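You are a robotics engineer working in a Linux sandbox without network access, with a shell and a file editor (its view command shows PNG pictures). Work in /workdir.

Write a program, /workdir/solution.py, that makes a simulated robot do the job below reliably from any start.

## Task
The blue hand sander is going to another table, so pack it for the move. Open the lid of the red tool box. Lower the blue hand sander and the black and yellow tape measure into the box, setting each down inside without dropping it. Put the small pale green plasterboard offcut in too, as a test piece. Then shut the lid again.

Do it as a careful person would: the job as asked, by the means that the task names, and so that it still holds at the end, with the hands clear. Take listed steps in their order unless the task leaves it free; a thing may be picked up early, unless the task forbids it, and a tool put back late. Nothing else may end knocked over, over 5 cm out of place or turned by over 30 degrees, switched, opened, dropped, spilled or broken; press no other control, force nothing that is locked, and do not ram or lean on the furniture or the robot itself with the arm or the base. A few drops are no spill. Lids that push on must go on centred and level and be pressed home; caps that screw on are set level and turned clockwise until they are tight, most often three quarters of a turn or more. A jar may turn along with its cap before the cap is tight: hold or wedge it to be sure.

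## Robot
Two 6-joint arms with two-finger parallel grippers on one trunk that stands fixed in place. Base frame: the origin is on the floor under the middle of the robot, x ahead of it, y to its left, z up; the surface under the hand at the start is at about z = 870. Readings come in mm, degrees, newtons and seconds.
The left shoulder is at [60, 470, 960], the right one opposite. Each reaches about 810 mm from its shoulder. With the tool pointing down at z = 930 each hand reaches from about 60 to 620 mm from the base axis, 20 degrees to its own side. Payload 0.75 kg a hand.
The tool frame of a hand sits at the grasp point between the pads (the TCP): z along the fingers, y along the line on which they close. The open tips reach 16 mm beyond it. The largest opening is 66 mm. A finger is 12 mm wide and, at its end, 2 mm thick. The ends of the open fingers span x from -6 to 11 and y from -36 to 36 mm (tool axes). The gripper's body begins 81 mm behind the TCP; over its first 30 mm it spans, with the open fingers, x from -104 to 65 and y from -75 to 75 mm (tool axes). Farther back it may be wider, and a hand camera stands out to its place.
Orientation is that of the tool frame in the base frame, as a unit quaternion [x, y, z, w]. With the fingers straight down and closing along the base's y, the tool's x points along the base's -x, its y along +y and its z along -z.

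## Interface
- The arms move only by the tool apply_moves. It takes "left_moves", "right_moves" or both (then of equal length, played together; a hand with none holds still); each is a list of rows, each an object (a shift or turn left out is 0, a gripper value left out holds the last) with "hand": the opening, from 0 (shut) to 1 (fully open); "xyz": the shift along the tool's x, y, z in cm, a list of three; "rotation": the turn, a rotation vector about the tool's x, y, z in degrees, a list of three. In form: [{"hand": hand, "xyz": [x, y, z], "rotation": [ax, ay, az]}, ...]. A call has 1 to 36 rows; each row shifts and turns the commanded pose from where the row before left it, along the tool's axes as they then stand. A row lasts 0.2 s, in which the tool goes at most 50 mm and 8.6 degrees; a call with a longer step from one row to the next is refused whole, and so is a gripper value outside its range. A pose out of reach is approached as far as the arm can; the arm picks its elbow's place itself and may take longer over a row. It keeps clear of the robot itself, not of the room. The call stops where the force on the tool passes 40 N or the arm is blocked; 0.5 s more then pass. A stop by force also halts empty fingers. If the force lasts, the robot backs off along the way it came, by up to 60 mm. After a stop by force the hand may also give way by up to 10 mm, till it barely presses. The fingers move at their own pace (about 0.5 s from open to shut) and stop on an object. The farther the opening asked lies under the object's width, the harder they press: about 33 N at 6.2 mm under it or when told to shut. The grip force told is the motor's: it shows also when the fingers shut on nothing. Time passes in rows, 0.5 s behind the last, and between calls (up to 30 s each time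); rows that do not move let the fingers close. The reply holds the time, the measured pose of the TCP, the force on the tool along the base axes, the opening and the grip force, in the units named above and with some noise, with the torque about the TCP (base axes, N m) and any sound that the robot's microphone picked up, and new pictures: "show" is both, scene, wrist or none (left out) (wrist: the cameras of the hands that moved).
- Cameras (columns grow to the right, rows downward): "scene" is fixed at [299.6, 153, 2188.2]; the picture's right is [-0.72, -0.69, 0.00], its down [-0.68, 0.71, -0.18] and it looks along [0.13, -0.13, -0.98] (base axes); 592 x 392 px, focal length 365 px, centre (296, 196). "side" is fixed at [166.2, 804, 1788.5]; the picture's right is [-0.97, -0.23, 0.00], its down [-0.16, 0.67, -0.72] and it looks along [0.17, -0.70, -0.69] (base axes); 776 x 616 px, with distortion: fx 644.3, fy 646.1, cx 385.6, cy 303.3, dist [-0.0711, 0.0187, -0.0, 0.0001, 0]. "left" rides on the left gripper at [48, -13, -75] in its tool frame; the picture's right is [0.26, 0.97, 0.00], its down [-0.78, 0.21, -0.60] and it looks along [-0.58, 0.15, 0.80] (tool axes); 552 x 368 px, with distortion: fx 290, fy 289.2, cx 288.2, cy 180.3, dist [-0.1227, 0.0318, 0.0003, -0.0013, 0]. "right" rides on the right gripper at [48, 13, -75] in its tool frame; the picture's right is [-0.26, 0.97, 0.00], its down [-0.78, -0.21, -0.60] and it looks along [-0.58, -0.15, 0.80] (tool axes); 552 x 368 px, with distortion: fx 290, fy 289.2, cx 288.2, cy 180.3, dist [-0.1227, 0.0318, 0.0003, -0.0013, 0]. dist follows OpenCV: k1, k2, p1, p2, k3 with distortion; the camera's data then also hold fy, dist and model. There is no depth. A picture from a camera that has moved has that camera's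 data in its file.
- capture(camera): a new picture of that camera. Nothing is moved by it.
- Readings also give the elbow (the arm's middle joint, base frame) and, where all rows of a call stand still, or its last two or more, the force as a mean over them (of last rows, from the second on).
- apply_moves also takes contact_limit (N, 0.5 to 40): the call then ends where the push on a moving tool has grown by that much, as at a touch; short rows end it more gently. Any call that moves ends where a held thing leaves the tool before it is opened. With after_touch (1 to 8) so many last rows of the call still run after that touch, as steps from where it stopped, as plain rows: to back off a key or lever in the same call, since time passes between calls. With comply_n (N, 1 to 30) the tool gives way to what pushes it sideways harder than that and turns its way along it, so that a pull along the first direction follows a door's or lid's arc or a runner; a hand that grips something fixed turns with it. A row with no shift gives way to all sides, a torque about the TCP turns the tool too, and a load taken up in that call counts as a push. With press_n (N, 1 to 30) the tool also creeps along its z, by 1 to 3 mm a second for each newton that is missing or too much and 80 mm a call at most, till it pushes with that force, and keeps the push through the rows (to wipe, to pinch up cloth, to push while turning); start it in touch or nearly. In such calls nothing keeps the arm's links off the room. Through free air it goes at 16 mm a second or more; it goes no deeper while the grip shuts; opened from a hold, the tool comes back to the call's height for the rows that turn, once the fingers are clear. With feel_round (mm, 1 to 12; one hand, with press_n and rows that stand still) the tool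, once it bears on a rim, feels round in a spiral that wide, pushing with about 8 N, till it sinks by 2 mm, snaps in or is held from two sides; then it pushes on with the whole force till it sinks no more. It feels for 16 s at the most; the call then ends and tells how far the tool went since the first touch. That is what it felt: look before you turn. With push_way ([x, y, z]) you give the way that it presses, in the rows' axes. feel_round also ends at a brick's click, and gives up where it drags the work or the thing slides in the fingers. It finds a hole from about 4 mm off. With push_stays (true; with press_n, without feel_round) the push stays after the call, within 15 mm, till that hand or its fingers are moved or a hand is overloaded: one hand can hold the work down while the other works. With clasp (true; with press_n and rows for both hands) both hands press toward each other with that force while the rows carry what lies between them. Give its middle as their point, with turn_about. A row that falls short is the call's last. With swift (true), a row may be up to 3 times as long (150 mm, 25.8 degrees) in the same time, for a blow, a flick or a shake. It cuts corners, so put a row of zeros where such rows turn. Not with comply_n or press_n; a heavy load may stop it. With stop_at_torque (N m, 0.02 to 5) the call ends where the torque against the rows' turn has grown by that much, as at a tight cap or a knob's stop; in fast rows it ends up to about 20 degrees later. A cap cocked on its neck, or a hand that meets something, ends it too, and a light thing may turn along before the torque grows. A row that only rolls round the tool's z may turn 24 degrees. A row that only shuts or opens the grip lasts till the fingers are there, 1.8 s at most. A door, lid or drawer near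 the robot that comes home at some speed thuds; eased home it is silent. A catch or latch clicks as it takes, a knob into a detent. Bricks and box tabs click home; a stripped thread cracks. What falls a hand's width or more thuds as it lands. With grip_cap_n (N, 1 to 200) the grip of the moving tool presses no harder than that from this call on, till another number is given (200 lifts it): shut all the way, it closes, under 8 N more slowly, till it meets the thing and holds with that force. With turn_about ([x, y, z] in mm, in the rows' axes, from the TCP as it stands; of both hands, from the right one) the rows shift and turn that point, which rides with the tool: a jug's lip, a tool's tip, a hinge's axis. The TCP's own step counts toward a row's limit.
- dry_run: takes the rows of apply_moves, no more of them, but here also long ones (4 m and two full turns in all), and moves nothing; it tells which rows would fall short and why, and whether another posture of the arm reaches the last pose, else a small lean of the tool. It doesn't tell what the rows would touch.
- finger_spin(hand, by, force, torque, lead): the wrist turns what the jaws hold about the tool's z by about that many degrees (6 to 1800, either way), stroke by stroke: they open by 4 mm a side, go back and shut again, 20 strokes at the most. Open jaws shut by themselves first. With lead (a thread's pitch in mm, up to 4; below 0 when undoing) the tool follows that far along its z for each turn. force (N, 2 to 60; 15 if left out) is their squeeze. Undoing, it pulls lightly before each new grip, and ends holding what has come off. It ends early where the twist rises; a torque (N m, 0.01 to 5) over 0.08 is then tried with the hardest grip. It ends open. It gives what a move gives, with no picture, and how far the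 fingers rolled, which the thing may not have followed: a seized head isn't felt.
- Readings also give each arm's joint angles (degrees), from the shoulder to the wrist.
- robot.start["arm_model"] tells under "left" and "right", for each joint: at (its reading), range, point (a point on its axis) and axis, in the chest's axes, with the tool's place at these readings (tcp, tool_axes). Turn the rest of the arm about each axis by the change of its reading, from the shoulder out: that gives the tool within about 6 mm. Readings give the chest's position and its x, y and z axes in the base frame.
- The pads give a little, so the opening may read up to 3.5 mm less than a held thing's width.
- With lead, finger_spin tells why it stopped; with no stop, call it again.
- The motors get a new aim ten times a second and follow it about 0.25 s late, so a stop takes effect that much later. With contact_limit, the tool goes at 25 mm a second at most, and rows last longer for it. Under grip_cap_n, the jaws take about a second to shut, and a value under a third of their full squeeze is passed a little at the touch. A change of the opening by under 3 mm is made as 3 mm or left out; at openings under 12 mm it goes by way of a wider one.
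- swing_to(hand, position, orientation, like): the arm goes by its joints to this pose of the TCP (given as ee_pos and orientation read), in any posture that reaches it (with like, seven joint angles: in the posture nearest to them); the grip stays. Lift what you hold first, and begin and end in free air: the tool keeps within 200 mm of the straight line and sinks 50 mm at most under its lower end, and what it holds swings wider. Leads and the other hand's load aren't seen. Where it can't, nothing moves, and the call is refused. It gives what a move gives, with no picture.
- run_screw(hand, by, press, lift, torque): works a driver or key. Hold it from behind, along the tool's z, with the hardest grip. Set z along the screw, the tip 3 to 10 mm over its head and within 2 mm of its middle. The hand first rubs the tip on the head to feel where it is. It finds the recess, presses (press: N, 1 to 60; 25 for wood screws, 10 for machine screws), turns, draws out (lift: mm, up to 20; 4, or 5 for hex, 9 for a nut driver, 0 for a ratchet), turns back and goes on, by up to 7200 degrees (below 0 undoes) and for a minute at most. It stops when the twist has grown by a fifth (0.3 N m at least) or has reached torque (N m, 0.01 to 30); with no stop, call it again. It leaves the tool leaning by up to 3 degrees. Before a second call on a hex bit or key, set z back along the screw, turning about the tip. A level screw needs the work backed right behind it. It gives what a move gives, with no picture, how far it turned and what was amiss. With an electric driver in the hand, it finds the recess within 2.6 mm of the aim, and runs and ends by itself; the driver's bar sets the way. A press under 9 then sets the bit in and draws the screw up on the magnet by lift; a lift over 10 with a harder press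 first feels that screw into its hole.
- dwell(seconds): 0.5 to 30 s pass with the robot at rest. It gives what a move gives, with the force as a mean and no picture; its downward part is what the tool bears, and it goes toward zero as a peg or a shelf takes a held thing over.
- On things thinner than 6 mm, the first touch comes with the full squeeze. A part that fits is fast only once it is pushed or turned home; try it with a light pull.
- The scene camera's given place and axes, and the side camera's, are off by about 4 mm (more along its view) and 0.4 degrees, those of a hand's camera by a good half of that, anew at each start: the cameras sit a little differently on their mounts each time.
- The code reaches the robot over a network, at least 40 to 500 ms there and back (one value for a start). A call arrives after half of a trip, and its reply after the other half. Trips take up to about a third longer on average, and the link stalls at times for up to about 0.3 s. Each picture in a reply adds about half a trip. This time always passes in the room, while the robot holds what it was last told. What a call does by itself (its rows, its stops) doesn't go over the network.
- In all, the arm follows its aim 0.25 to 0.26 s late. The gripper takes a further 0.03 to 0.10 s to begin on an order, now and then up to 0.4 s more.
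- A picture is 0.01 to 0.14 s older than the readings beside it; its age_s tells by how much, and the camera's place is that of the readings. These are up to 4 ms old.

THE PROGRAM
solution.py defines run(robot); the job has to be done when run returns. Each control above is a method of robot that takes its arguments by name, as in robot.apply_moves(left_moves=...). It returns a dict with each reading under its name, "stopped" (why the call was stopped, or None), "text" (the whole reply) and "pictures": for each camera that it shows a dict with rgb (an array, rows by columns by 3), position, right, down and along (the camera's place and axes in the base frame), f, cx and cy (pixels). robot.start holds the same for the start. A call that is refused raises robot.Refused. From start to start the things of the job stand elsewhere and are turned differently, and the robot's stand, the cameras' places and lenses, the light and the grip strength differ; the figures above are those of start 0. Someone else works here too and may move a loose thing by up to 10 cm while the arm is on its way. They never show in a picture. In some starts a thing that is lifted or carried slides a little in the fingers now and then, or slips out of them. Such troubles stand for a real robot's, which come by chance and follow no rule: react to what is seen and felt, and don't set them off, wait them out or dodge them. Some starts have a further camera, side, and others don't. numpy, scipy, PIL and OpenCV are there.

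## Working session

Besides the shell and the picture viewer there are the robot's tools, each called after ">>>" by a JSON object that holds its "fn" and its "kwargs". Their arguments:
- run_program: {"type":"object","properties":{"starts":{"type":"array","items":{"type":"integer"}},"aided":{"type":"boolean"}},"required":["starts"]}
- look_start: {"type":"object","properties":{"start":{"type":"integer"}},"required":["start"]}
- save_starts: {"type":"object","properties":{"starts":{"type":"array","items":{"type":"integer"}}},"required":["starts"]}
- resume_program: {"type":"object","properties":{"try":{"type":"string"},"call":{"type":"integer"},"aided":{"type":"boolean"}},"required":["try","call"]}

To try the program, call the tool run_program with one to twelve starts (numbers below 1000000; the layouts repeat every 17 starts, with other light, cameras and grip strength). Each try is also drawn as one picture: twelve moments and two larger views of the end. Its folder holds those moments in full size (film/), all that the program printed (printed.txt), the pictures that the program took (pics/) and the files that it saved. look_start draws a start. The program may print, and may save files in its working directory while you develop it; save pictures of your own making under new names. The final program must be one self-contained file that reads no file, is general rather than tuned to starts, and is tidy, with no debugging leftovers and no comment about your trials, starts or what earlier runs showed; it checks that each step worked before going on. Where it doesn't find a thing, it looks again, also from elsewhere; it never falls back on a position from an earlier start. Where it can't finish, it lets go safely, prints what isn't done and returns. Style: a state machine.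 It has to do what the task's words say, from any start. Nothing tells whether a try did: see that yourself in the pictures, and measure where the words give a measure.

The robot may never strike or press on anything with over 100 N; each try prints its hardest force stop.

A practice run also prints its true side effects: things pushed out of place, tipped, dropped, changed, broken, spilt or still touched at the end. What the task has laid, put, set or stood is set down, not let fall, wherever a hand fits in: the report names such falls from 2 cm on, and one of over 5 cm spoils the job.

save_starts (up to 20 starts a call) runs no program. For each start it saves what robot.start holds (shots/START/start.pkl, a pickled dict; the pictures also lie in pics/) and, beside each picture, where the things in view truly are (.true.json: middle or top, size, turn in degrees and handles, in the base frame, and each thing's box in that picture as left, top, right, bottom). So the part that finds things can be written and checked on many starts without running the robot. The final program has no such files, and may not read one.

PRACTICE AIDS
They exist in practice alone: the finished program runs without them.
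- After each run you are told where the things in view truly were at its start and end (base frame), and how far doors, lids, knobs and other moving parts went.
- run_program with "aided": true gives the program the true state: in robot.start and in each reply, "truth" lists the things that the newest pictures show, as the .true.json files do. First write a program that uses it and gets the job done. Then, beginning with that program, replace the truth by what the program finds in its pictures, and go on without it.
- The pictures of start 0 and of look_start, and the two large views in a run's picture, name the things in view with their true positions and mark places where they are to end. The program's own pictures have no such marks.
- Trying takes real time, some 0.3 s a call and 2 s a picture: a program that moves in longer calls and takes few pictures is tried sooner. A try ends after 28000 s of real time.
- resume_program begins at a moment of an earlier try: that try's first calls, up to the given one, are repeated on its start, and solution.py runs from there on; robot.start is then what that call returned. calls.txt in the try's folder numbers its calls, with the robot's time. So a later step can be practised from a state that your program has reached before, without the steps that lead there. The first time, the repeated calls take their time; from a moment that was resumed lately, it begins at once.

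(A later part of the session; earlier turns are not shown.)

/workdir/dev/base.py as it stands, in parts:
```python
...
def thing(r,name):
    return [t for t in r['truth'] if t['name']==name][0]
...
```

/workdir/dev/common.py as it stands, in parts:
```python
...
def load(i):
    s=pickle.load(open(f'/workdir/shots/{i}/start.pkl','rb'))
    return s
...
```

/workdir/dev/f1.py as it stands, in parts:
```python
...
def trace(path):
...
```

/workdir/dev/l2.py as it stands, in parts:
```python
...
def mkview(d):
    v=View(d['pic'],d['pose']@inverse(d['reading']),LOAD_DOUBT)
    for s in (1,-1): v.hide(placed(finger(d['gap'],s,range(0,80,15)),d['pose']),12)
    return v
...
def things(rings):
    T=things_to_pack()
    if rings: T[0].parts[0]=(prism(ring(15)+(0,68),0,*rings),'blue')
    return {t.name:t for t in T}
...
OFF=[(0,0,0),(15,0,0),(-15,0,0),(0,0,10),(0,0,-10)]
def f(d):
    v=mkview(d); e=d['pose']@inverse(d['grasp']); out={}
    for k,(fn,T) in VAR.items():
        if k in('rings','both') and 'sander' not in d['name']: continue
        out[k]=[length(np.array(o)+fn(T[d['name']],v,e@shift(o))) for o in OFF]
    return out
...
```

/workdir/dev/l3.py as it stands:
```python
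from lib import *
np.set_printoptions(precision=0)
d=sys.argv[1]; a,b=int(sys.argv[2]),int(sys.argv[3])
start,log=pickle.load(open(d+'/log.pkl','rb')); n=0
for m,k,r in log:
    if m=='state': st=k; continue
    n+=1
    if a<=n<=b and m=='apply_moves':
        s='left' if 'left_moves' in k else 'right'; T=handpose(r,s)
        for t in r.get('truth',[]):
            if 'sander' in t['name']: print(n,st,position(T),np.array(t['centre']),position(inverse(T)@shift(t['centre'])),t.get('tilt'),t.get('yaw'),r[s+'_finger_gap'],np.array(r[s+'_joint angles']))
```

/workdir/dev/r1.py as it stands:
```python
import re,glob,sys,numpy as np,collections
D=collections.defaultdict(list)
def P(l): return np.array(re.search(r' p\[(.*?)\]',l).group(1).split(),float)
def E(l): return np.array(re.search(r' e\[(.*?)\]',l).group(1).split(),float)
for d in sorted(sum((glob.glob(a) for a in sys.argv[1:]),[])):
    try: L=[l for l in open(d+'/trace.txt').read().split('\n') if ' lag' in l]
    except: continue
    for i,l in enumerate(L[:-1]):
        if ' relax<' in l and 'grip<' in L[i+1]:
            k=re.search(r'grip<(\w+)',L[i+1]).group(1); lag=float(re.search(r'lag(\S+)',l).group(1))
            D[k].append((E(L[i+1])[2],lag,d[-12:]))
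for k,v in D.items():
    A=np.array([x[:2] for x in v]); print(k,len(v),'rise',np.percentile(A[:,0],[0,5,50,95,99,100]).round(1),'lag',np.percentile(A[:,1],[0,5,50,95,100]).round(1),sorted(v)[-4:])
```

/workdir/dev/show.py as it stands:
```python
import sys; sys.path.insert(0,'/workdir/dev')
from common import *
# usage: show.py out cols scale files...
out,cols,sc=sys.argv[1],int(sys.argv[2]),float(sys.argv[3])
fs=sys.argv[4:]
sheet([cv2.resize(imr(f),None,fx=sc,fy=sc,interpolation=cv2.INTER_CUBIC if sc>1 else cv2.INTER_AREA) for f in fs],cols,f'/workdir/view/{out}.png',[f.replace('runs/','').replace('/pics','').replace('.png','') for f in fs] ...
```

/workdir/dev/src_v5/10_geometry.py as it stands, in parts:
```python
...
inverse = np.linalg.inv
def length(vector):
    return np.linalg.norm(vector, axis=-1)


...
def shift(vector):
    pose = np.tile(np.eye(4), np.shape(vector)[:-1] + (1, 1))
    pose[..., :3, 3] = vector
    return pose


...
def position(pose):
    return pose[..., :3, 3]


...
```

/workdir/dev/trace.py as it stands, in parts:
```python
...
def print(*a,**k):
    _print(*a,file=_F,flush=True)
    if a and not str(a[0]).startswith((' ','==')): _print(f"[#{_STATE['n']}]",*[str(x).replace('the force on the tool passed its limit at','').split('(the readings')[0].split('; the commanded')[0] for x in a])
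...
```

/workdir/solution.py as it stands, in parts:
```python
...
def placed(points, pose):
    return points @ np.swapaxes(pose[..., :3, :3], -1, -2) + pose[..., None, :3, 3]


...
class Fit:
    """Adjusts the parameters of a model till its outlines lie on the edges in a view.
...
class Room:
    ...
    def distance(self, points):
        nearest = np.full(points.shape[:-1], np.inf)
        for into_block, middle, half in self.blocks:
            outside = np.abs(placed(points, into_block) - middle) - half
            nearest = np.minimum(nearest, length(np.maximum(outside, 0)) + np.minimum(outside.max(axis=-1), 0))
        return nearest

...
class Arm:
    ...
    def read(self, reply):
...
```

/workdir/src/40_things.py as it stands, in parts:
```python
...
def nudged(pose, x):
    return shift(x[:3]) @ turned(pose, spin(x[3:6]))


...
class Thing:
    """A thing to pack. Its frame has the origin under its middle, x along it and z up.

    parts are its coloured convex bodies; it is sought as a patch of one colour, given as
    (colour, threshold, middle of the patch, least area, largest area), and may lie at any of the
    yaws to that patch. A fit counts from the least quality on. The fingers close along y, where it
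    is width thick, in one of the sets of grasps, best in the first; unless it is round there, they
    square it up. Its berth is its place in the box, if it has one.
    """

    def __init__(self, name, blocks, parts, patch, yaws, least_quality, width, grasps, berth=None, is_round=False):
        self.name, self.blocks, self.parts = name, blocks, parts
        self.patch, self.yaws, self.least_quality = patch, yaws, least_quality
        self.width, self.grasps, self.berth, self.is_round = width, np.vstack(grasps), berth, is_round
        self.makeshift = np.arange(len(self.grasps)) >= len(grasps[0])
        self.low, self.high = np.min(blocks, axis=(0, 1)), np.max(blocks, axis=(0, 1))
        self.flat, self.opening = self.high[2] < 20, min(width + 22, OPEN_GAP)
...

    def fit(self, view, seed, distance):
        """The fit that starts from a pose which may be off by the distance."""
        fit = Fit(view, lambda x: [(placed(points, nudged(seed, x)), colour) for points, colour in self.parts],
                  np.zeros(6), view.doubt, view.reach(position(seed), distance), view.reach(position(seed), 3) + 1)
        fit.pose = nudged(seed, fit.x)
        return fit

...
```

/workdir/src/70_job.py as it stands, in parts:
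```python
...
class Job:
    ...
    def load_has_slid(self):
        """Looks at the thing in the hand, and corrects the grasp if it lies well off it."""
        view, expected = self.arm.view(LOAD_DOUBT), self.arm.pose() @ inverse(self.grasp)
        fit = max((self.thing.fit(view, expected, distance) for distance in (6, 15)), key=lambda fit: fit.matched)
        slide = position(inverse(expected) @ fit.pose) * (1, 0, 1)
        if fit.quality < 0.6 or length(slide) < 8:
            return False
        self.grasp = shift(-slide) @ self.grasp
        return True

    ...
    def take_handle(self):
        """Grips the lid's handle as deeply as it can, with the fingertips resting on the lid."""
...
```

>>> {"fn": "run_program", "kwargs": {"starts": [219,212,213,221,222,223,224,225,232,235], "aided": true}}

```text
start 219: the program ran to its end; ended at 336 s after 208 calls; force stops 0; side effects: none; picture: runs/053_start219/film.png
truly, at the start (base frame, mm): fitter's tool box lid middle [379.0, 0.0, 1037.0], turned to -0.0 degrees (shut 0.0, open 105.0); hand sander middle [466.0, 328.0, 911.0], turned 75.0 degrees; fitter's tool box middle [380.0, 0.0, 931.0], turned -101.0 degrees; tape measure middle [357.0, -301.0, 903.0], turned -163.0 degrees; plasterboard offcut middle [592.0, -334.0, 880.0], turned -178.0 degrees; steel pipe middle [527.0, 522.0, 902.0], turned -90.0 degrees
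truly, at the end (base frame, mm): fitter's tool box lid middle [388.0, 5.0, 1037.0], turned to -0.0 degrees (shut 0.0, open 105.0); hand sander middle [371.0, 97.0, 915.0], turned 78.0 degrees; fitter's tool box middle [389.0, 5.0, 931.0], turned -101.0 degrees; tape measure middle [421.0, -38.0, 907.0], turned -147.0 degrees; plasterboard offcut middle [356.0, -108.0, 880.0], turned -147.0 degrees; steel pipe middle [527.0, 522.0, 902.0], turned -90.0 degrees
truly, parts that move: fitter's tool box lid turns from 0 (shut) to 105 (open) degrees: -0 at the start, -0 to 105 on the way, -0 at the end
[#208] the sander, the tape measure and the offcut are in the box, and its lid is shut
rss 158 raise_lid pick set_down pick set_down pick set_down take_open_lid finish t=336.0

start 212: the program ran to its end; ended at 431 s after 267 calls; force stops 0; side effects: none; picture: runs/053_start212/film.png
truly, at the start (base frame, mm): fitter's tool box lid middle [401.0, -1.0, 1037.0], turned to -0.0 degrees (shut 0.0, open 105.0); hand sander middle [395.0, 401.0, 911.0], turned -62.0 degrees; fitter's tool box middle [402.0, -1.0, 931.0], turned -81.0 degrees; tape measure middle [493.0, -399.0, 903.0], turned -18.0 degrees; plasterboard offcut middle [654.0, -355.0, 880.0], turned -46.0 degrees; steel pipe middle [527.0, 572.0, 902.0], turned -90.0 degrees
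truly, at the end (base frame, mm): fitter's tool box lid middle [408.0, 0.0, 1037.0], turned to -0.0 degrees (shut 0.0, open 105.0); hand sander middle [363.0, 80.0, 915.0], turned -80.0 degrees; fitter's tool box middle [409.0, 0.0, 931.0], turned -80.0 degrees; tape measure middle [451.0, -25.0, 907.0], turned 54.0 degrees; plasterboard offcut middle [420.0, -120.0, 880.0], turned 69.0 degrees; steel pipe middle [527.0, 572.0, 902.0], turned -90.0 degrees
truly, parts that move: fitter's tool box lid turns from 0 (shut) to 105 (open) degrees: -0 at the start, -0 to 105 on the way, -0 at the end
[#13] approach: the plasterboard offcut is not where it was expected
[#267] the sander, the tape measure and the offcut are in the box, and its lid is shut
rss 189 recover drag pick set_down raise_lid pick set_down pick set_down pick set_down take_open_lid finish t=430.7

start 213: the program ran to its end; ended at 402 s after 264 calls; force stops 0; side effects: none; picture: runs/053_start213/film.png
truly, at the start (base frame, mm): fitter's tool box lid middle [370.0, -119.0, 1037.0], turned to -0.0 degrees (shut 0.0, open 105.0); hand sander middle [388.0, 211.0, 911.0], turned -172.0 degrees; fitter's tool box middle [371.0, -119.0, 931.0], turned -104.0 degrees; tape measure middle [326.0, -495.0, 903.0], turned -92.0 degrees; plasterboard offcut middle [598.0, -311.0, 880.0], turned 77.0 degrees; steel pipe middle [477.0, 472.0, 902.0], turned -90.0 degrees
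truly, at the end (base frame, mm): fitter's tool box lid middle [389.0, -121.0, 1037.0], turned to -0.0 degrees (shut 0.0, open 105.0); hand sander middle [380.0, -25.0, 915.0], turned -105.0 degrees; fitter's tool box middle [390.0, -121.0, 931.0], turned -104.0 degrees; tape measure middle [431.0, -161.0, 907.0], turned 28.0 degrees; plasterboard offcut middle [356.0, -236.0, 880.0], turned 45.0 degrees; steel pipe middle [477.0, 472.0, 902.0], turned -90.0 degrees
truly, parts that move: fitter's tool box lid turns from 0 (shut) to 105 (open) degrees: -0 at the start, -0 to 105 on the way, -0 at the end
[#264] the sander, the tape measure and the offcut are in the box, and its lid is shut
rss 183 pick set_down raise_lid pick set_down pick set_down pick set_down take_open_lid finish t=402.3

start 221: the program ran to its end; ended at 367 s after 209 calls; force stops 0; side effects: none; picture: runs/053_start221/film.png
truly, at the start (base frame, mm): fitter's tool box lid middle [464.0, -23.0, 1037.0], turned to -0.0 degrees (shut 0.0, open 105.0); hand sander middle [462.0, 330.0, 911.0], turned -107.0 degrees; fitter's tool box middle [465.0, -23.0, 931.0], turned -109.0 degrees; tape measure middle [443.0, -432.0, 903.0], turned -113.0 degrees; plasterboard offcut middle [655.0, -442.0, 880.0], turned -29.0 degrees; steel pipe middle [577.0, 522.0, 902.0], turned -90.0 degrees
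truly, at the end (base frame, mm): fitter's tool box lid middle [475.0, -22.0, 1037.0], turned to -0.0 degrees (shut 0.0, open 105.0); hand sander middle [479.0, 56.0, 915.0], turned -109.0 degrees; fitter's tool box middle [476.0, -22.0, 931.0], turned -109.0 degrees; tape measure middle [506.0, -58.0, 907.0], turned -154.0 degrees; plasterboard offcut middle [457.0, -145.0, 880.0], turned -78.0 degrees; steel pipe middle [577.0, 522.0, 902.0], turned -90.0 degrees
truly, parts that move: fitter's tool box lid turns from 0 (shut) to 105 (open) degrees: -0 at the start, -0 to 105 on the way, -0 at the end
[#65] slid True q0.63 m68 x[ 1.9 12.2  3.4  4.3 -2.   0.1]
[#209] the sander, the tape measure and the offcut are in the box, and its lid is shut
rss 159 raise_lid pick set_down pick set_down pick set_down take_open_lid finish t=366.9

start 222: the program ran to its end; ended at 434 s after 248 calls; force stops 0; side effects: none; picture: runs/053_start222/film.png
truly, at the start (base frame, mm): fitter's tool box lid middle [448.0, 41.0, 1037.0], turned to -0.0 degrees (shut 0.0, open 105.0); hand sander middle [462.0, 420.0, 911.0], turned 142.0 degrees; fitter's tool box middle [449.0, 41.0, 931.0], turned -85.0 degrees; tape measure middle [538.0, -342.0, 903.0], turned 75.0 degrees; plasterboard offcut middle [643.0, -345.0, 880.0], turned -106.0 degrees; steel pipe middle [527.0, 572.0, 902.0], turned -90.0 degrees
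truly, at the end (base frame, mm): fitter's tool box lid middle [458.0, 43.0, 1037.0], turned to -0.0 degrees (shut 0.0, open 105.0); hand sander middle [416.0, 127.0, 915.0], turned 97.0 degrees; fitter's tool box middle [459.0, 43.0, 931.0], turned -83.0 degrees; tape measure middle [499.0, 15.0, 907.0], turned 64.0 degrees; plasterboard offcut middle [462.0, -74.0, 880.0], turned 52.0 degrees; steel pipe middle [527.0, 572.0, 902.0], turned -90.0 degrees
truly, parts that move: fitter's tool box lid turns from 0 (shut) to 105 (open) degrees: -0 at the start, -0 to 105 on the way, -0 at the end
[#90] approach: the hand sander is not where it was expected
[#248] the sander, the tape measure and the offcut are in the box, and its lid is shut
rss 164 pick set_down raise_lid recover pick set_down pick set_down pick set_down take_open_lid finish t=433.6

start 223: the program ran to its end; ended at 320 s after 199 calls; force stops 0; side effects: none; picture: runs/053_start223/film.png
truly, at the start (base frame, mm): fitter's tool box lid middle [418.0, -46.0, 1037.0], turned to -0.0 degrees (shut 0.0, open 105.0); hand sander middle [390.0, 271.0, 911.0], turned 173.0 degrees; fitter's tool box middle [419.0, -46.0, 931.0], turned -91.0 degrees; tape measure middle [502.0, -336.0, 903.0], turned 57.0 degrees; plasterboard offcut middle [617.0, -373.0, 880.0], turned 143.0 degrees; steel pipe middle [527.0, 522.0, 902.0], turned -90.0 degrees
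truly, at the end (base frame, mm): fitter's tool box lid middle [424.0, -47.0, 1037.0], turned to -0.0 degrees (shut 0.0, open 105.0); hand sander middle [395.0, 42.0, 915.0], turned 88.0 degrees; fitter's tool box middle [425.0, -47.0, 931.0], turned -92.0 degrees; tape measure middle [462.0, -85.0, 907.0], turned 42.0 degrees; plasterboard offcut middle [410.0, -161.0, 880.0], turned 58.0 degrees; steel pipe middle [527.0, 522.0, 902.0], turned -90.0 degrees
truly, parts that move: fitter's tool box lid turns from 0 (shut) to 105 (open) degrees: -0 at the start, -0 to 105 on the way, -0 at the end
[#199] the sander, the tape measure and the offcut are in the box, and its lid is shut
rss 176 raise_lid pick set_down pick set_down pick set_down take_open_lid finish t=320.3

start 224: the program ran to its end; ended at 381 s after 226 calls; force stops 0; side effects: none; picture: runs/053_start224/film.png
truly, at the start (base frame, mm): fitter's tool box lid middle [419.0, 10.0, 1037.0], turned to -0.0 degrees (shut 0.0, open 105.0); hand sander middle [449.0, 328.0, 911.0], turned -174.0 degrees; fitter's tool box middle [420.0, 10.0, 931.0], turned -82.0 degrees; tape measure middle [335.0, -369.0, 903.0], turned -72.0 degrees; plasterboard offcut middle [672.0, -339.0, 880.0], turned -68.0 degrees; steel pipe middle [527.0, 522.0, 902.0], turned -90.0 degrees
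truly, at the end (base frame, mm): fitter's tool box lid middle [438.0, 9.0, 1037.0], turned to -0.0 degrees (shut 0.0, open 105.0); hand sander middle [397.0, 94.0, 915.0], turned 99.0 degrees; fitter's tool box middle [439.0, 9.0, 931.0], turned -82.0 degrees; tape measure middle [486.0, -17.0, 907.0], turned -127.0 degrees; plasterboard offcut middle [446.0, -106.0, 880.0], turned 52.0 degrees; steel pipe middle [527.0, 522.0, 902.0], turned -90.0 degrees
truly, parts that move: fitter's tool box lid turns from 0 (shut) to 105 (open) degrees: -0 at the start, -0 to 105 on the way, -0 at the end
[#70] approach: the hand sander is not where it was expected
[#226] the sander, the tape measure and the offcut are in the box, and its lid is shut
rss 165 drag raise_lid recover pick set_down pick set_down pick set_down take_open_lid finish t=380.7

start 225: the program ran to its end; ended at 356 s after 228 calls; force stops 0; side effects: none; picture: runs/053_start225/film.png
truly, at the start (base frame, mm): fitter's tool box lid middle [411.0, -89.0, 1037.0], turned to -0.0 degrees (shut 0.0, open 105.0); hand sander middle [391.0, 343.0, 911.0], turned -21.0 degrees; fitter's tool box middle [412.0, -89.0, 931.0], turned -87.0 degrees; tape measure middle [383.0, -456.0, 903.0], turned -154.0 degrees; plasterboard offcut middle [624.0, -307.0, 880.0], turned -107.0 degrees; steel pipe middle [527.0, 472.0, 902.0], turned -90.0 degrees
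truly, at the end (base frame, mm): fitter's tool box lid middle [422.0, -84.0, 1037.0], turned to -0.0 degrees (shut 0.0, open 105.0); hand sander middle [386.0, 1.0, 915.0], turned -87.0 degrees; fitter's tool box middle [423.0, -84.0, 931.0], turned -87.0 degrees; tape measure middle [465.0, -110.0, 907.0], turned -133.0 degrees; plasterboard offcut middle [418.0, -203.0, 880.0], turned -117.0 degrees; steel pipe middle [527.0, 472.0, 902.0], turned -90.0 degrees
truly, parts that move: fitter's tool box lid turns from 0 (shut) to 105 (open) degrees: -0 at the start, -0 to 105 on the way, -0 at the end
[#228] the sander, the tape measure and the offcut are in the box, and its lid is shut
rss 163 pick set_down raise_lid pick set_down pick set_down pick set_down take_open_lid finish t=355.6

start 232: the program ran to its end; ended at 387 s after 216 calls; force stops 0; side effects: none; picture: runs/053_start232/film.png
truly, at the start (base frame, mm): fitter's tool box lid middle [393.0, -76.0, 1037.0], turned to -0.0 degrees (shut 0.0, open 105.0); hand sander middle [454.0, 261.0, 911.0], turned -109.0 degrees; fitter's tool box middle [394.0, -76.0, 931.0], turned -91.0 degrees; tape measure middle [309.0, -413.0, 903.0], turned 26.0 degrees; plasterboard offcut middle [644.0, -341.0, 880.0], turned -130.0 degrees; steel pipe middle [477.0, 472.0, 902.0], turned -90.0 degrees
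truly, at the end (base frame, mm): fitter's tool box lid middle [405.0, -69.0, 1037.0], turned to -0.0 degrees (shut 0.0, open 105.0); hand sander middle [375.0, 12.0, 915.0], turned -91.0 degrees; fitter's tool box middle [406.0, -69.0, 931.0], turned -91.0 degrees; tape measure middle [443.0, -100.0, 907.0], turned 42.0 degrees; plasterboard offcut middle [422.0, -197.0, 880.0], turned 103.0 degrees; steel pipe middle [477.0, 472.0, 902.0], turned -90.0 degrees
truly, parts that move: fitter's tool box lid turns from 0 (shut) to 105 (open) degrees: -0 at the start, -0 to 105 on the way, -0 at the end
[#53] approach: the hand sander is not where it was expected
[#216] the sander, the tape measure and the offcut are in the box, and its lid is shut
rss 179 raise_lid recover pick set_down pick set_down pick set_down take_open_lid finish t=387.0

start 235: the program ran to its end; ended at 466 s after 260 calls; force stops 0; side effects: none; picture: runs/053_start235/film.png
truly, at the start (base frame, mm): fitter's tool box lid middle [385.0, -16.0, 1037.0], turned to -0.0 degrees (shut 0.0, open 105.0); hand sander middle [480.0, 327.0, 911.0], turned -92.0 degrees; fitter's tool box middle [386.0, -16.0, 931.0], turned -97.0 degrees; tape measure middle [501.0, -391.0, 903.0], turned -118.0 degrees; plasterboard offcut middle [665.0, -495.0, 880.0], turned 116.0 degrees; steel pipe middle [527.0, 472.0, 902.0], turned -90.0 degrees
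truly, at the end (base frame, mm): fitter's tool box lid middle [390.0, -18.0, 1037.0], turned to -0.0 degrees (shut 0.0, open 105.0); hand sander middle [377.0, 71.0, 915.0], turned -99.0 degrees; fitter's tool box middle [391.0, -18.0, 931.0], turned -99.0 degrees; tape measure middle [427.0, -50.0, 907.0], turned -146.0 degrees; plasterboard offcut middle [365.0, -133.0, 880.0], turned 51.0 degrees; steel pipe middle [527.0, 472.0, 902.0], turned -90.0 degrees
truly, parts that move: fitter's tool box lid turns from 0 (shut) to 105 (open) degrees: -0 at the start, -0 to 105 on the way, -0 at the end
[#260] the sander, the tape measure and the offcut are in the box, and its lid is shut
rss 189 pick set_down raise_lid pick set_down pick set_down pick set_down take_open_lid finish t=465.3
```

```bash
cd /workdir && python3 dev/audit.py 'runs/053*' | cut -c1-200; python3 dev/r1.py 'runs/053*' | cut -c1-110; cd dev; python3 l3.py ../runs/053_start222 84 92 | cut -c1-80;  python3 l3.py ../runs/053_start224 64 72| cut -c1-80;  python3 l3.py ../runs/053_start232 48 55| cut -c1-80; echo; python3 l3.py ../runs/053_start221 58 72 | cut -c1-120; cd ..; grep -B6 -A6 "slid True" runs/053_start221/trace.txt | cut -c1-140; grep "move hand" runs/053_start221/trace.txt;  python3 dev/show.py slid 2 1.2 runs/053_start221/fit065.png runs/053_start221/fit068.png
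```

```text
053_start221 #81 set_down sander fell 4
053_start222 #31 carry offcut tilt 36
10 runs; box shift [11. 19. 19.]
pick 15 rise [-0.2  0.1  0.5  3.2  4.1  4.3] lag [-13.2 -11.9 -10.   -2.3   4.3] [(np.float64(2.4), -10.0, '05
set_down 35 rise [-1.  -0.3  0.4  4.2  6.6  7.7] lag [-20.8 -18.3 -10.5  -4.    1.6] [(np.float64(3.5), 1.6, '
take_handle 20 rise [-1.4 -1.2 -0.2  2.   2.1  2.1] lag [-12.3 -12.3  -8.8  -5.8  -3.9] [(np.float64(1.4), -10
84 swing_open [ 640. -153. 1175.] [462. 420. 911.] [ 345.  539. -142.] 0 142.0 5
85 swing_open [ 555. -165. 1173.] [462. 420. 911.] [345. 544. -66.] 0 142.0 50.0
86 swing_open [ 554. -165. 1175.] [462. 420. 911.] [346. 544. -66.] 0 142.0 65.9
87 survey [ 317. -470. 1165.] [462. 420. 911.] [-77. 884. 299.] 0 142.0 65.9 [ -
89 approach [ 461.  425. 1005.] [447. 376. 911.] [-14. -45.  96.] 0 137.0 65.9 [
91 recover [ 461.  424. 1004.] [443. 364. 911.] [-18. -57.  95.] 0 136.0 65.9 [ 
92 recover [ 316. -470. 1166.] [443. 364. 911.] [-63. 826. 300.] 0 136.0 65.9 [ 
64 survey [ 318. -487. 1154.] [449. 328. 911.] [ -4. 837. 200.] 0 -174.0 65.5 [ 
65 survey [ 302. -480. 1163.] [449. 328. 911.] [-97. 807. 279.] 0 -174.0 65.5 [ 
67 approach [ 446.  337. 1009.] [449. 328. 911.] [ -3. -15.  97.] 0 -174.0 65.9 
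69 approach [ 445.  331. 1004.] [425. 413. 911.] [10. 79. 98.] 0 -168.0 65.9 [21
71 recover [ 446.  330. 1004.] [425. 413. 911.] [11. 79. 98.] 0 -168.0 65.9 [21.
72 recover [ 301. -480. 1165.] [425. 413. 911.] [-67. 889. 288.] 0 -168.0 65.5 [
48 swing_open [ 469.  112. 1187.] [454. 261. 911.] [286. 126. -30.] 0 -109.0 66.
49 survey [ 295.  470. 1160.] [454. 261. 911.] [-175. -209.  239.] 0 -109.0 66.0
52 approach [ 466.  296. 1003.] [431. 333. 911.] [ 27. -46.  91.] 0 -107.0 66.0 
54 recover [ 467.  295. 1003.] [431. 333. 911.] [ 28. -48.  91.] 0 -107.0 66.0 [
55 recover [ 297. -475. 1160.] [431. 333. 911.] [-134.  812.  236.] 0 -107.0 66.

58 pick [466. 346. 966.] [462. 330. 911.] [-2.  1. 58.] 0 -107.0 51.5 [ 10.  15.   0.  89.  14.  78. -97.]
59 pick [466. 345. 970.] [462. 330. 911.] [-0. -0. 61.] 0 -107.0 51.5 [ 10.  15.   0.  89.  14.  78. -97.]
60 pick [465. 340. 936.] [462. 330. 911.] [-4. -1. 27.] 0 -107.0 51.5 [ 11.  17.   0.  93.  15.  72. -98.]
61 pick [465. 340. 935.] [461. 330. 912.] [-4. -1. 25.] 0 -107.0 25.7 [ 11.  17.   0.  93.  15.  72. -98.]
62 pick [ 464.  340. 1002.] [461. 330. 978.] [-4. -1. 25.] 0 -107.0 25.7 [ 11.  14.   0.  84.  14.  83. -95.]
64 carry [ 475.   75. 1094.] [ 477.   59. 1072.] [-5. -0. 27.] 18 -108.0 25.7 [ 39.  32.   0.  42.  14.  84. -66.]
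67 carry [ 470.   64. 1087.] [ 472.   47. 1065.] [-6. -0. 27.] 18 -108.0 25.7 [ 40.  32.   0.  42.  14.  83. -65.]
70 set_down [ 468.   65. 1075.] [ 470.   48. 1053.] [-6.  1. 27.] 15 -108.0 25.7 [ 40.  34.   0.  41.  15.  85. -65.]
71 set_down [ 469.   65. 1034.] [ 469.   51. 1011.] [-5.  0. 26.] 11 -108.0 25.7 [ 40.  37.   0.  43.  14.  85. -66.]
72 set_down [470.  67. 970.] [468.  55. 946.] [-5.  1. 26.] 3 -109.0 25.7 [ 40.  43.   0.  42.  14.  87. -67.]
   #60 t122 l pick n5 p[459. 348. 938.] e[0.5 0.9 1.2] r0.2 lag3.1 g51.5 F[2 1 6]
   #61 t123 l grip<pick n2 p[459. 347. 937.] e[0.1 0.6 0.2] r0.1 lag2.1 g25.7 F[-8  3  1]
   #62 t125 l pick n7 p[ 459.  348. 1003.] e[ 0.2  0.9 -3.4] r0.4 lag-18.7 g25.7 F[  2   0 -11]
== carry #62
  #63 box True [473. -18. 870.] -19.7 105.0 q0.74 m149 x[ 0.3 -0.2 -0.   0.  -0.   0.  -0. ]
   #64 t132 l travel<carry n28 p[ 473.   82. 1096.] e[ 1.6 -0.9 -4.1] r0.9 lag-5.0 g25.7 F[-12  10  -8]
slid True q0.63 m68 x[ 1.9 12.2  3.4  4.3 -2.   0.1]
== carry #65
  #66 box True [473. -18. 870.] -19.7 105.0 q0.74 m130 x[-1.2  0.5  0.   0.  -0.  -0.   0. ]
   #67 t135 l travel<carry n1 p[ 469.   70. 1089.] e[ 0.9 -1.6 -6.1] r1.4 lag-7.1 g25.7 F[-19  17 -12]
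  #68 load False q0.63 m60 x[ 0.6  2.2  0.9  5.6 -2.3  0.6]
  #69 box True [473. -18. 870.] -19.7 105.0 q0.73 m130 x[-1.5  0.7  0.   0.  -0.  -0.   0. ]
== set_down #69
  move hand sander True 13.0 tilt 12 joints [-11.  29.  80. -13.  72.  99.] spot [-35.  85.   5.] -90.0
```

View /workdir/view/slid.png

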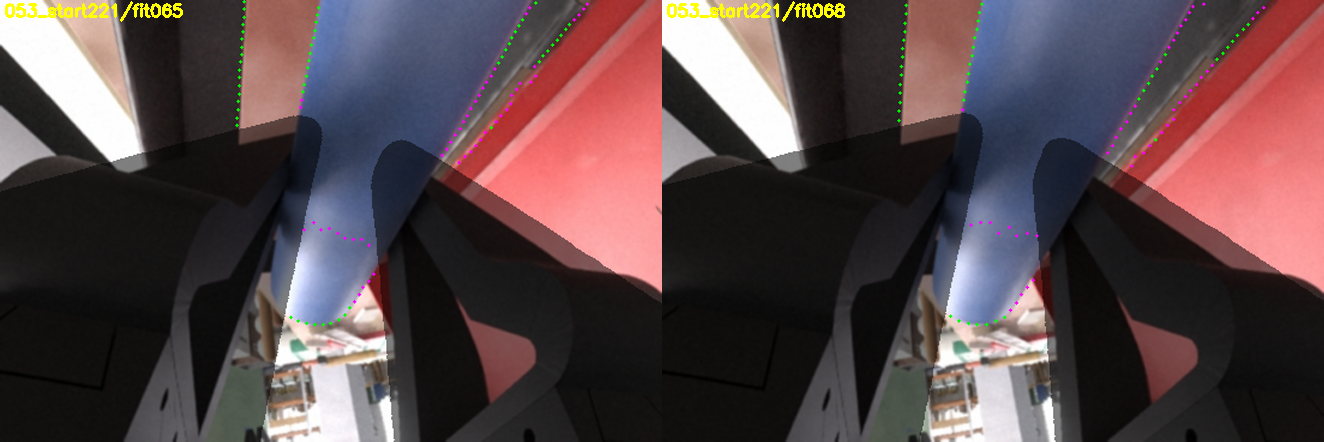

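```bash
cd /workdir/dev && cp /tmp/loads.pkl /tmp/loads0.pkl && timeout 400 python3 loads.py '05[23]*' && python3 - <<'E'
import pickle
L=pickle.load(open('/tmp/loads0.pkl','rb'))+pickle.load(open('/tmp/loads.pkl','rb')); pickle.dump(L,open('/tmp/loads.pkl','wb')); print(len(L))
E
cat > l4.py <<'E'
from l2 import *
def raw(t,v,e,ds=(6,15)):
    fit=max((t.fit(v,e,dd) for dd in ds),key=lambda f:f.matched); return position(inverse(e)@fit.pose)*(1,0,1),fit.quality,fit.matched
TA=things(None); TH=things(None); TH['hand sander'].parts=TH['hand sander'].parts[:1]
def g(d):
    v=mkview(d); e=d['pose']@inverse(d['grasp']); out={}
    for k,T in (('all',TA),('handle',TH)):
        if k=='handle' and 'sander' not in d['name']: continue
        out[k]=[raw(T[d['name']],v,e@shift(o)) for o in OFF]
    return out
if __name__=='__main__':
    with mp.Pool(2) as P: Rs=P.map(g,L,4)
    for name in TA:
        for k in ('all','handle'):
            X_=[r[k] for r,d in zip(Rs,L) if d['name']==name and k in r]
            if not X_: continue
            S=np.array([[a[0] for a in x] for x in X_]); Q=np.array([[a[1] for a in x] for x in X_])
            for q,m in ((0.4,8),(0.5,8),(0.6,8),(0.6,10),(0.7,8),(0.7,10)):
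                A=length(np.array(OFF)+S*((Q>=q)&(length(S)>=m))[...,None])
                print(name[-7:],k.ljust(7),q,m,len(A),'false',(A[:,0]>0).sum(),A[A[:,0]>0,0].round()[:8],'fixed',(A[:,1:]<7).mean(axis=0),'worse',(A[:,1:]>[17,17,12,12]).sum(axis=0))
E
python3 l4.py
```

```text
22 66 1
255
 sander all     0.4 8 85 false 2 [ 9. 13.] fixed [0.65 0.75 0.22 0.87] worse [ 0  1 16  1]
 sander all     0.5 8 85 false 2 [ 9. 13.] fixed [0.64 0.74 0.2  0.86] worse [ 0  0 14  1]
 sander all     0.6 8 85 false 2 [ 9. 13.] fixed [0.29 0.44 0.16 0.51] worse [0 0 6 1]
 sander all     0.6 10 85 false 1 [13.] fixed [0.28 0.44 0.06 0.34] worse [0 0 6 1]
 sander all     0.7 8 85 false 0 [] fixed [0.12 0.12 0.05 0.15] worse [0 0 0 0]
 sander all     0.7 10 85 false 0 [] fixed [0.12 0.12 0.02 0.12] worse [0 0 0 0]
 sander handle  0.4 8 85 false 0 [] fixed [0.87 0.88 0.66 0.8 ] worse [ 0  0 18  0]
 sander handle  0.5 8 85 false 0 [] fixed [0.82 0.85 0.66 0.8 ] worse [ 0  0 17  0]
 sander handle  0.6 8 85 false 0 [] fixed [0.68 0.78 0.61 0.76] worse [ 0  0 10  0]
 sander handle  0.6 10 85 false 0 [] fixed [0.6  0.78 0.42 0.29] worse [ 0  0 10  0]
 sander handle  0.7 8 85 false 0 [] fixed [0.42 0.39 0.36 0.33] worse [0 0 0 0]
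 sander handle  0.7 10 85 false 0 [] fixed [0.41 0.39 0.24 0.08] worse [0 0 0 0]
measure all     0.4 8 85 false 7 [ 8.  8. 10.  8.  9.  8.  9.] fixed [0.45 0.34 0.48 0.6 ] worse [0 1 4 0]
measure all     0.5 8 85 false 7 [ 8.  8. 10.  8.  9.  8.  9.] fixed [0.27 0.14 0.22 0.32] worse [0 0 0 0]
measure all     0.6 8 85 false 0 [] fixed [0.04 0.   0.07 0.06] worse [0 0 0 0]
measure all     0.6 10 85 false 0 [] fixed [0.04 0.   0.02 0.05] worse [0 0 0 0]
measure all     0.7 8 85 false 0 [] fixed [0. 0. 0. 0.] worse [0 0 0 0]
measure all     0.7 10 85 false 0 [] fixed [0. 0. 0. 0.] worse [0 0 0 0]
 offcut all     0.4 8 85 false 1 [9.] fixed [0.96 0.98 0.76 0.79] worse [0 0 0 0]
 offcut all     0.5 8 85 false 1 [9.] fixed [0.95 0.96 0.75 0.78] worse [0 0 0 0]
 offcut all     0.6 8 85 false 1 [9.] fixed [0.91 0.92 0.71 0.74] worse [0 0 0 0]
 offcut all     0.6 10 85 false 0 [] fixed [0.91 0.92 0.49 0.47] worse [0 0 0 0]
 offcut all     0.7 8 85 false 0 [] fixed [0.52 0.54 0.44 0.47] worse [0 0 0 0]
 offcut all     0.7 10 85 false 0 [] fixed [0.52 0.54 0.29 0.28] worse [0 0 0 0]
```

```bash
cd /workdir/dev && sed -i "s/TH\['hand sander'\].parts=TH\['hand sander'\].parts\[:1\]/TH['hand sander'].parts=TH['hand sander'].parts[:1]; TH['plasterboard offcut'].parts=TH['plasterboard offcut'].parts[:1]/; s/if k=='handle' and 'sander' not in d\['name'\]: continue/if k=='all': continue/; s/((0.4,8),(0.5,8),(0.6,8),(0.6,10),(0.7,8),(0.7,10))/((0.4,11),(0.5,8),(0.5,10),(0.5,11),(0.6,8))/" l4.py && python3 l4.py
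```

```text
 sander handle  0.4 11 85 false 0 [] fixed [0.59 0.85 0.25 0.12] worse [ 0  0 17  0]
 sander handle  0.5 8 85 false 0 [] fixed [0.82 0.85 0.66 0.8 ] worse [ 0  0 17  0]
 sander handle  0.5 10 85 false 0 [] fixed [0.69 0.82 0.46 0.29] worse [ 0  0 17  0]
 sander handle  0.5 11 85 false 0 [] fixed [0.58 0.81 0.25 0.12] worse [ 0  0 17  0]
 sander handle  0.6 8 85 false 0 [] fixed [0.68 0.78 0.61 0.76] worse [ 0  0 10  0]
measure handle  0.4 11 85 false 0 [] fixed [0.39 0.28 0.19 0.08] worse [0 0 3 0]
measure handle  0.5 8 85 false 7 [ 8.  8. 10.  8.  9.  8.  9.] fixed [0.27 0.14 0.22 0.32] worse [0 0 0 0]
measure handle  0.5 10 85 false 1 [10.] fixed [0.25 0.14 0.14 0.07] worse [0 0 0 0]
measure handle  0.5 11 85 false 0 [] fixed [0.24 0.13 0.11 0.04] worse [0 0 0 0]
measure handle  0.6 8 85 false 0 [] fixed [0.04 0.   0.07 0.06] worse [0 0 0 0]
 offcut handle  0.4 11 85 false 0 [] fixed [0.94 0.92 0.4  0.32] worse [0 0 0 0]
 offcut handle  0.5 8 85 false 1 [9.] fixed [0.95 0.94 0.75 0.71] worse [0 0 0 0]
 offcut handle  0.5 10 85 false 0 [] fixed [0.95 0.93 0.55 0.44] worse [0 0 0 0]
 offcut handle  0.5 11 85 false 0 [] fixed [0.94 0.91 0.4  0.32] worse [0 0 0 0]
 offcut handle  0.6 8 85 false 1 [9.] fixed [0.93 0.93 0.73 0.69] worse [0 0 0 0]
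```

```bash
cd /workdir && python3 - <<'E'
def sub(f,a,b):
    s=open(f).read(); assert s.count(a)==1,(f,a,s.count(a)); open(f,'w').write(s.replace(a,b))
sub('src/40_things.py','''    def fit(self, view, seed, distance):
        """The fit that starts from a pose which may be off by the distance."""
        fit = Fit(view, lambda x: [(placed(points, nudged(seed, x)), colour) for points, colour in self.parts],
''','''    def fit(self, view, seed, distance, top_only=False):
        """The fit that starts from a pose which may be off by the distance."""
        parts = self.parts[:1] if top_only else self.parts
        fit = Fit(view, lambda x: [(placed(points, nudged(seed, x)), colour) for points, colour in parts],
''')
sub('src/40_things.py','''    parts are its coloured convex bodies; it is sought as a patch of one colour, given as
    (colour, threshold, middle of the patch, least area, largest area), and may lie at any of the
    yaws to that patch. A fit counts from the least quality on. The fingers close along y, where it
    is width thick, in one of the sets of grasps, best in the first; unless it is round there, they
    square it up. Its berth is its place in the box, if it has one.
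''','''    parts are its coloured convex bodies, from the top down. It is sought as a patch of one colour,
    given as (colour, threshold, middle of the patch, least area, largest area), and may lie at any
    of the yaws to that patch. A fit counts from the least quality on. The fingers close along y,
    where it is width thick; unless it is round there, they square it up. grasps is a list of sets,
    all but the first of them makeshifts. Its berth is its place in the box, if it has one.
''')
sub('src/70_job.py','''        fit = max((self.thing.fit(view, expected, distance) for distance in (6, 15)), key=lambda fit: fit.matched)
''','''        fits = [self.thing.fit(view, expected, distance, top_only=True) for distance in (6, 15)]
        fit = max(fits, key=lambda fit: fit.matched)
''')
E
awk 'length>120' src/*.py; dev/build.sh final; wc -l solution.py; python3 -m pyflakes solution.py 2>&1 | head; grep -n -i "open(\|pickle\|truth\|imwrite\|debug\|trial\|start [0-9]\|TODO" solution.py; grep -n "print(" solution.py; diff dev/final_v2.py solution.py; cp solution.py dev/final_v3.py; rm -rf dev/src_v6; cp -r src dev/src_v6
```

```text
1588 solution.py
python3.13: No module named pyflakes
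1356:    def swing_open(self):
975:                print(f"{state.__name__}: {setback}")
1281:            print(f"{setback}; at long reach the joints' friction alone can cause that")
1555:        print("the sander, the tape measure and the offcut are in the box, and its lid is shut")
1558:                print(f"not done: the {thing.name} fell into the box and could not be set down")
1580:                print(f"{step.__name__}: {setback}")
1584:        print("not done: " + "; ".join(undone or ["the last check failed"]))
373,377c373,377
<     parts are its coloured convex bodies; it is sought as a patch of one colour, given as
<     (colour, threshold, middle of the patch, least area, largest area), and may lie at any of the
<     yaws to that patch. A fit counts from the least quality on. The fingers close along y, where it
<     is width thick, in one of the grasps; unless it is round there, they square it up. Its berth
<     is its place in the box, if it has one.
---
>     parts are its coloured convex bodies, from the top down. It is sought as a patch of one colour,
>     given as (colour, threshold, middle of the patch, least area, largest area), and may lie at any
>     of the yaws to that patch. A fit counts from the least quality on. The fingers close along y,
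>     where it is width thick; unless it is round there, they square it up. grasps is a list of sets,
>     all but the first of them makeshifts. Its berth is its place in the box, if it has one.
383c383,384
<         self.width, self.grasps, self.berth, self.is_round = width, grasps, berth, is_round
---
>         self.width, self.grasps, self.berth, self.is_round = width, np.vstack(grasps), berth, is_round
>         self.makeshift = np.arange(len(self.grasps)) >= len(grasps[0])
398c399
<     def fit(self, view, seed, distance):
---
>     def fit(self, view, seed, distance, top_only=False):
400c401,402
<         fit = Fit(view, lambda x: [(placed(points, nudged(seed, x)), colour) for points, colour in self.parts],
---
>         parts = self.parts[:1] if top_only else self.parts
>         fit = Fit(view, lambda x: [(placed(points, nudged(seed, x)), colour) for points, colour in parts],
406c408,409
<         """The fit, or the one turned end for end about its patch if that is better."""
---
>         """The fit, or the one turned end for end about its patch if that is better. A thing whose
>         ends are alike stays the way round that it was."""
408a412
>             fit.pose = fit.pose @ spin(Z, 180 if fit.pose[:3, 0] @ self.pose[:3, 0] < 0 else 0)
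434c438
<     handle = prism(ring(15) + (0, 68), 0, -85, 28.6)
---
>     handle = prism(ring(15) + (0, 68), 0, *np.linspace(-85, 28.6, 6))
442c446
<               30, grasps_at((-10, 0, 68), -3, range(-30, 31, 10)), berth=(-35, 85), is_round=True),
---
>               30, [grasps_at((-10, 0, 68), -3, range(-30, 31, 10))], berth=(-35, 85), is_round=True),
445c449
<               33, grasps_at((0, 0, 41), 6, range(-20, 21, 10)), berth=(40, -25)),
---
>               33, [grasps_at((0, 0, 41), 6, range(-20, 21, 10))], berth=(40, -25)),
448c452
<               50, grasps_at((0, 0, 3), 13, (0,)))]
---
>               50, [grasps_at((x, 0, 3), 13, (0,)) for x in (0, -20, 20)])]
623c627,628
<     return comfort(margin, least) + ease(shoulder, tools) - 2.5 * np.abs(thing.tipping(thing.grasps)) - 6 * failures
---
>     faults = 2.5 * np.abs(thing.tipping(thing.grasps)) + 6 * failures + 20 * thing.makeshift
>     return comfort(margin, least) + ease(shoulder, tools) - faults
877,878c882,883
<         """Stops pressing on what the hand touches."""
<         self.goal = self.pose()
---
>         """Stops pressing on what the hand rests on, without leaving it. No joint is led, so that none creeps."""
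>         self.goal, self.growing = self.pose(), np.full(6, 0.5)
879a885,886
>         if self.above(self.goal) > 2.5:
>             self.push(shift(-4 * Z) @ self.goal)
1083c1090,1091
<         fit = max((self.thing.fit(view, expected, distance) for distance in (6, 15)), key=quality)
---
>         fits = [self.thing.fit(view, expected, distance, top_only=True) for distance in (6, 15)]
>         fit = max(fits, key=lambda fit: fit.matched)
1260,1261c1268,1269
<         if not 16 < arm.gap < 32:
<             raise Setback("the hand missed the lid's handle")
---
>         if not 21 < arm.gap < 32:
>             raise Setback("the hand has no good hold on the lid's handle")
```

```bash
cd /workdir && python3 - <<'E'
import glob,re,numpy as np
G=[];S=[]
for f in sorted(glob.glob('runs/0[3-5]*/trace.txt')):
    t=open(f).read()
    g=[float(x) for x in re.findall(r'grip<take_handle.* g([\d.]+) ',t)]; g=[x for x in g if x<40]
    G+=[(x,f[5:-10]) for x in g]
A=np.array([g for g,_ in G]); print(len(A),np.percentile(A,[0,0.5,1,5,25,50,75,95,99,100]).round(1)); print(sorted(G)[:14])
E
python3 - <<'E'
import glob,pickle,numpy as np
R=[]
for d in sorted(glob.glob('/workdir/runs/04[3-6]*')+glob.glob('/workdir/runs/05[1-3]*')):
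    try: start,log=pickle.load(open(d+'/log.pkl','rb'))
    except Exception: continue
    st=''
    for m,k,r in log:
        if m=='state': st=k; continue
        rows=k.get('left_moves') or k.get('right_moves') or []
        if st in('raise_lid','lower_lid') and rows and rows[0].get('hand')==0:
            s='left' if 'left_moves' in k else 'right'; R.append((r[s+'_gripper_force'],r[s+'_finger_gap']))
R=np.array(R); print(len(R),np.percentile(R[:,0],[0,5,50,95,100]),np.polyfit(R[:,0],R[:,1],1))
E
```

```text
279 [ 0.  21.8 21.8 22.  22.1 22.1 22.2 22.4 22.5 22.6]
[(0.0, '050_start595016'), (21.8, '031_start94'), (21.8, '035_start128'), (21.8, '036_start149'), (21.8, '037_start151'), (21.8, '044_start196'), (21.8, '050_start595016'), (21.8, '052_start213'), (21.9, '034_start117'), (21.9, '034_start125'), (22.0, '031_start81'), (22.0, '031_start89'), (22.0, '031_start89'), (22.0, '031_start93')]
124 [20.7  22.8  32.6  33.57 33.7 ] [-1.24606609e-02  2.26067637e+01]
```

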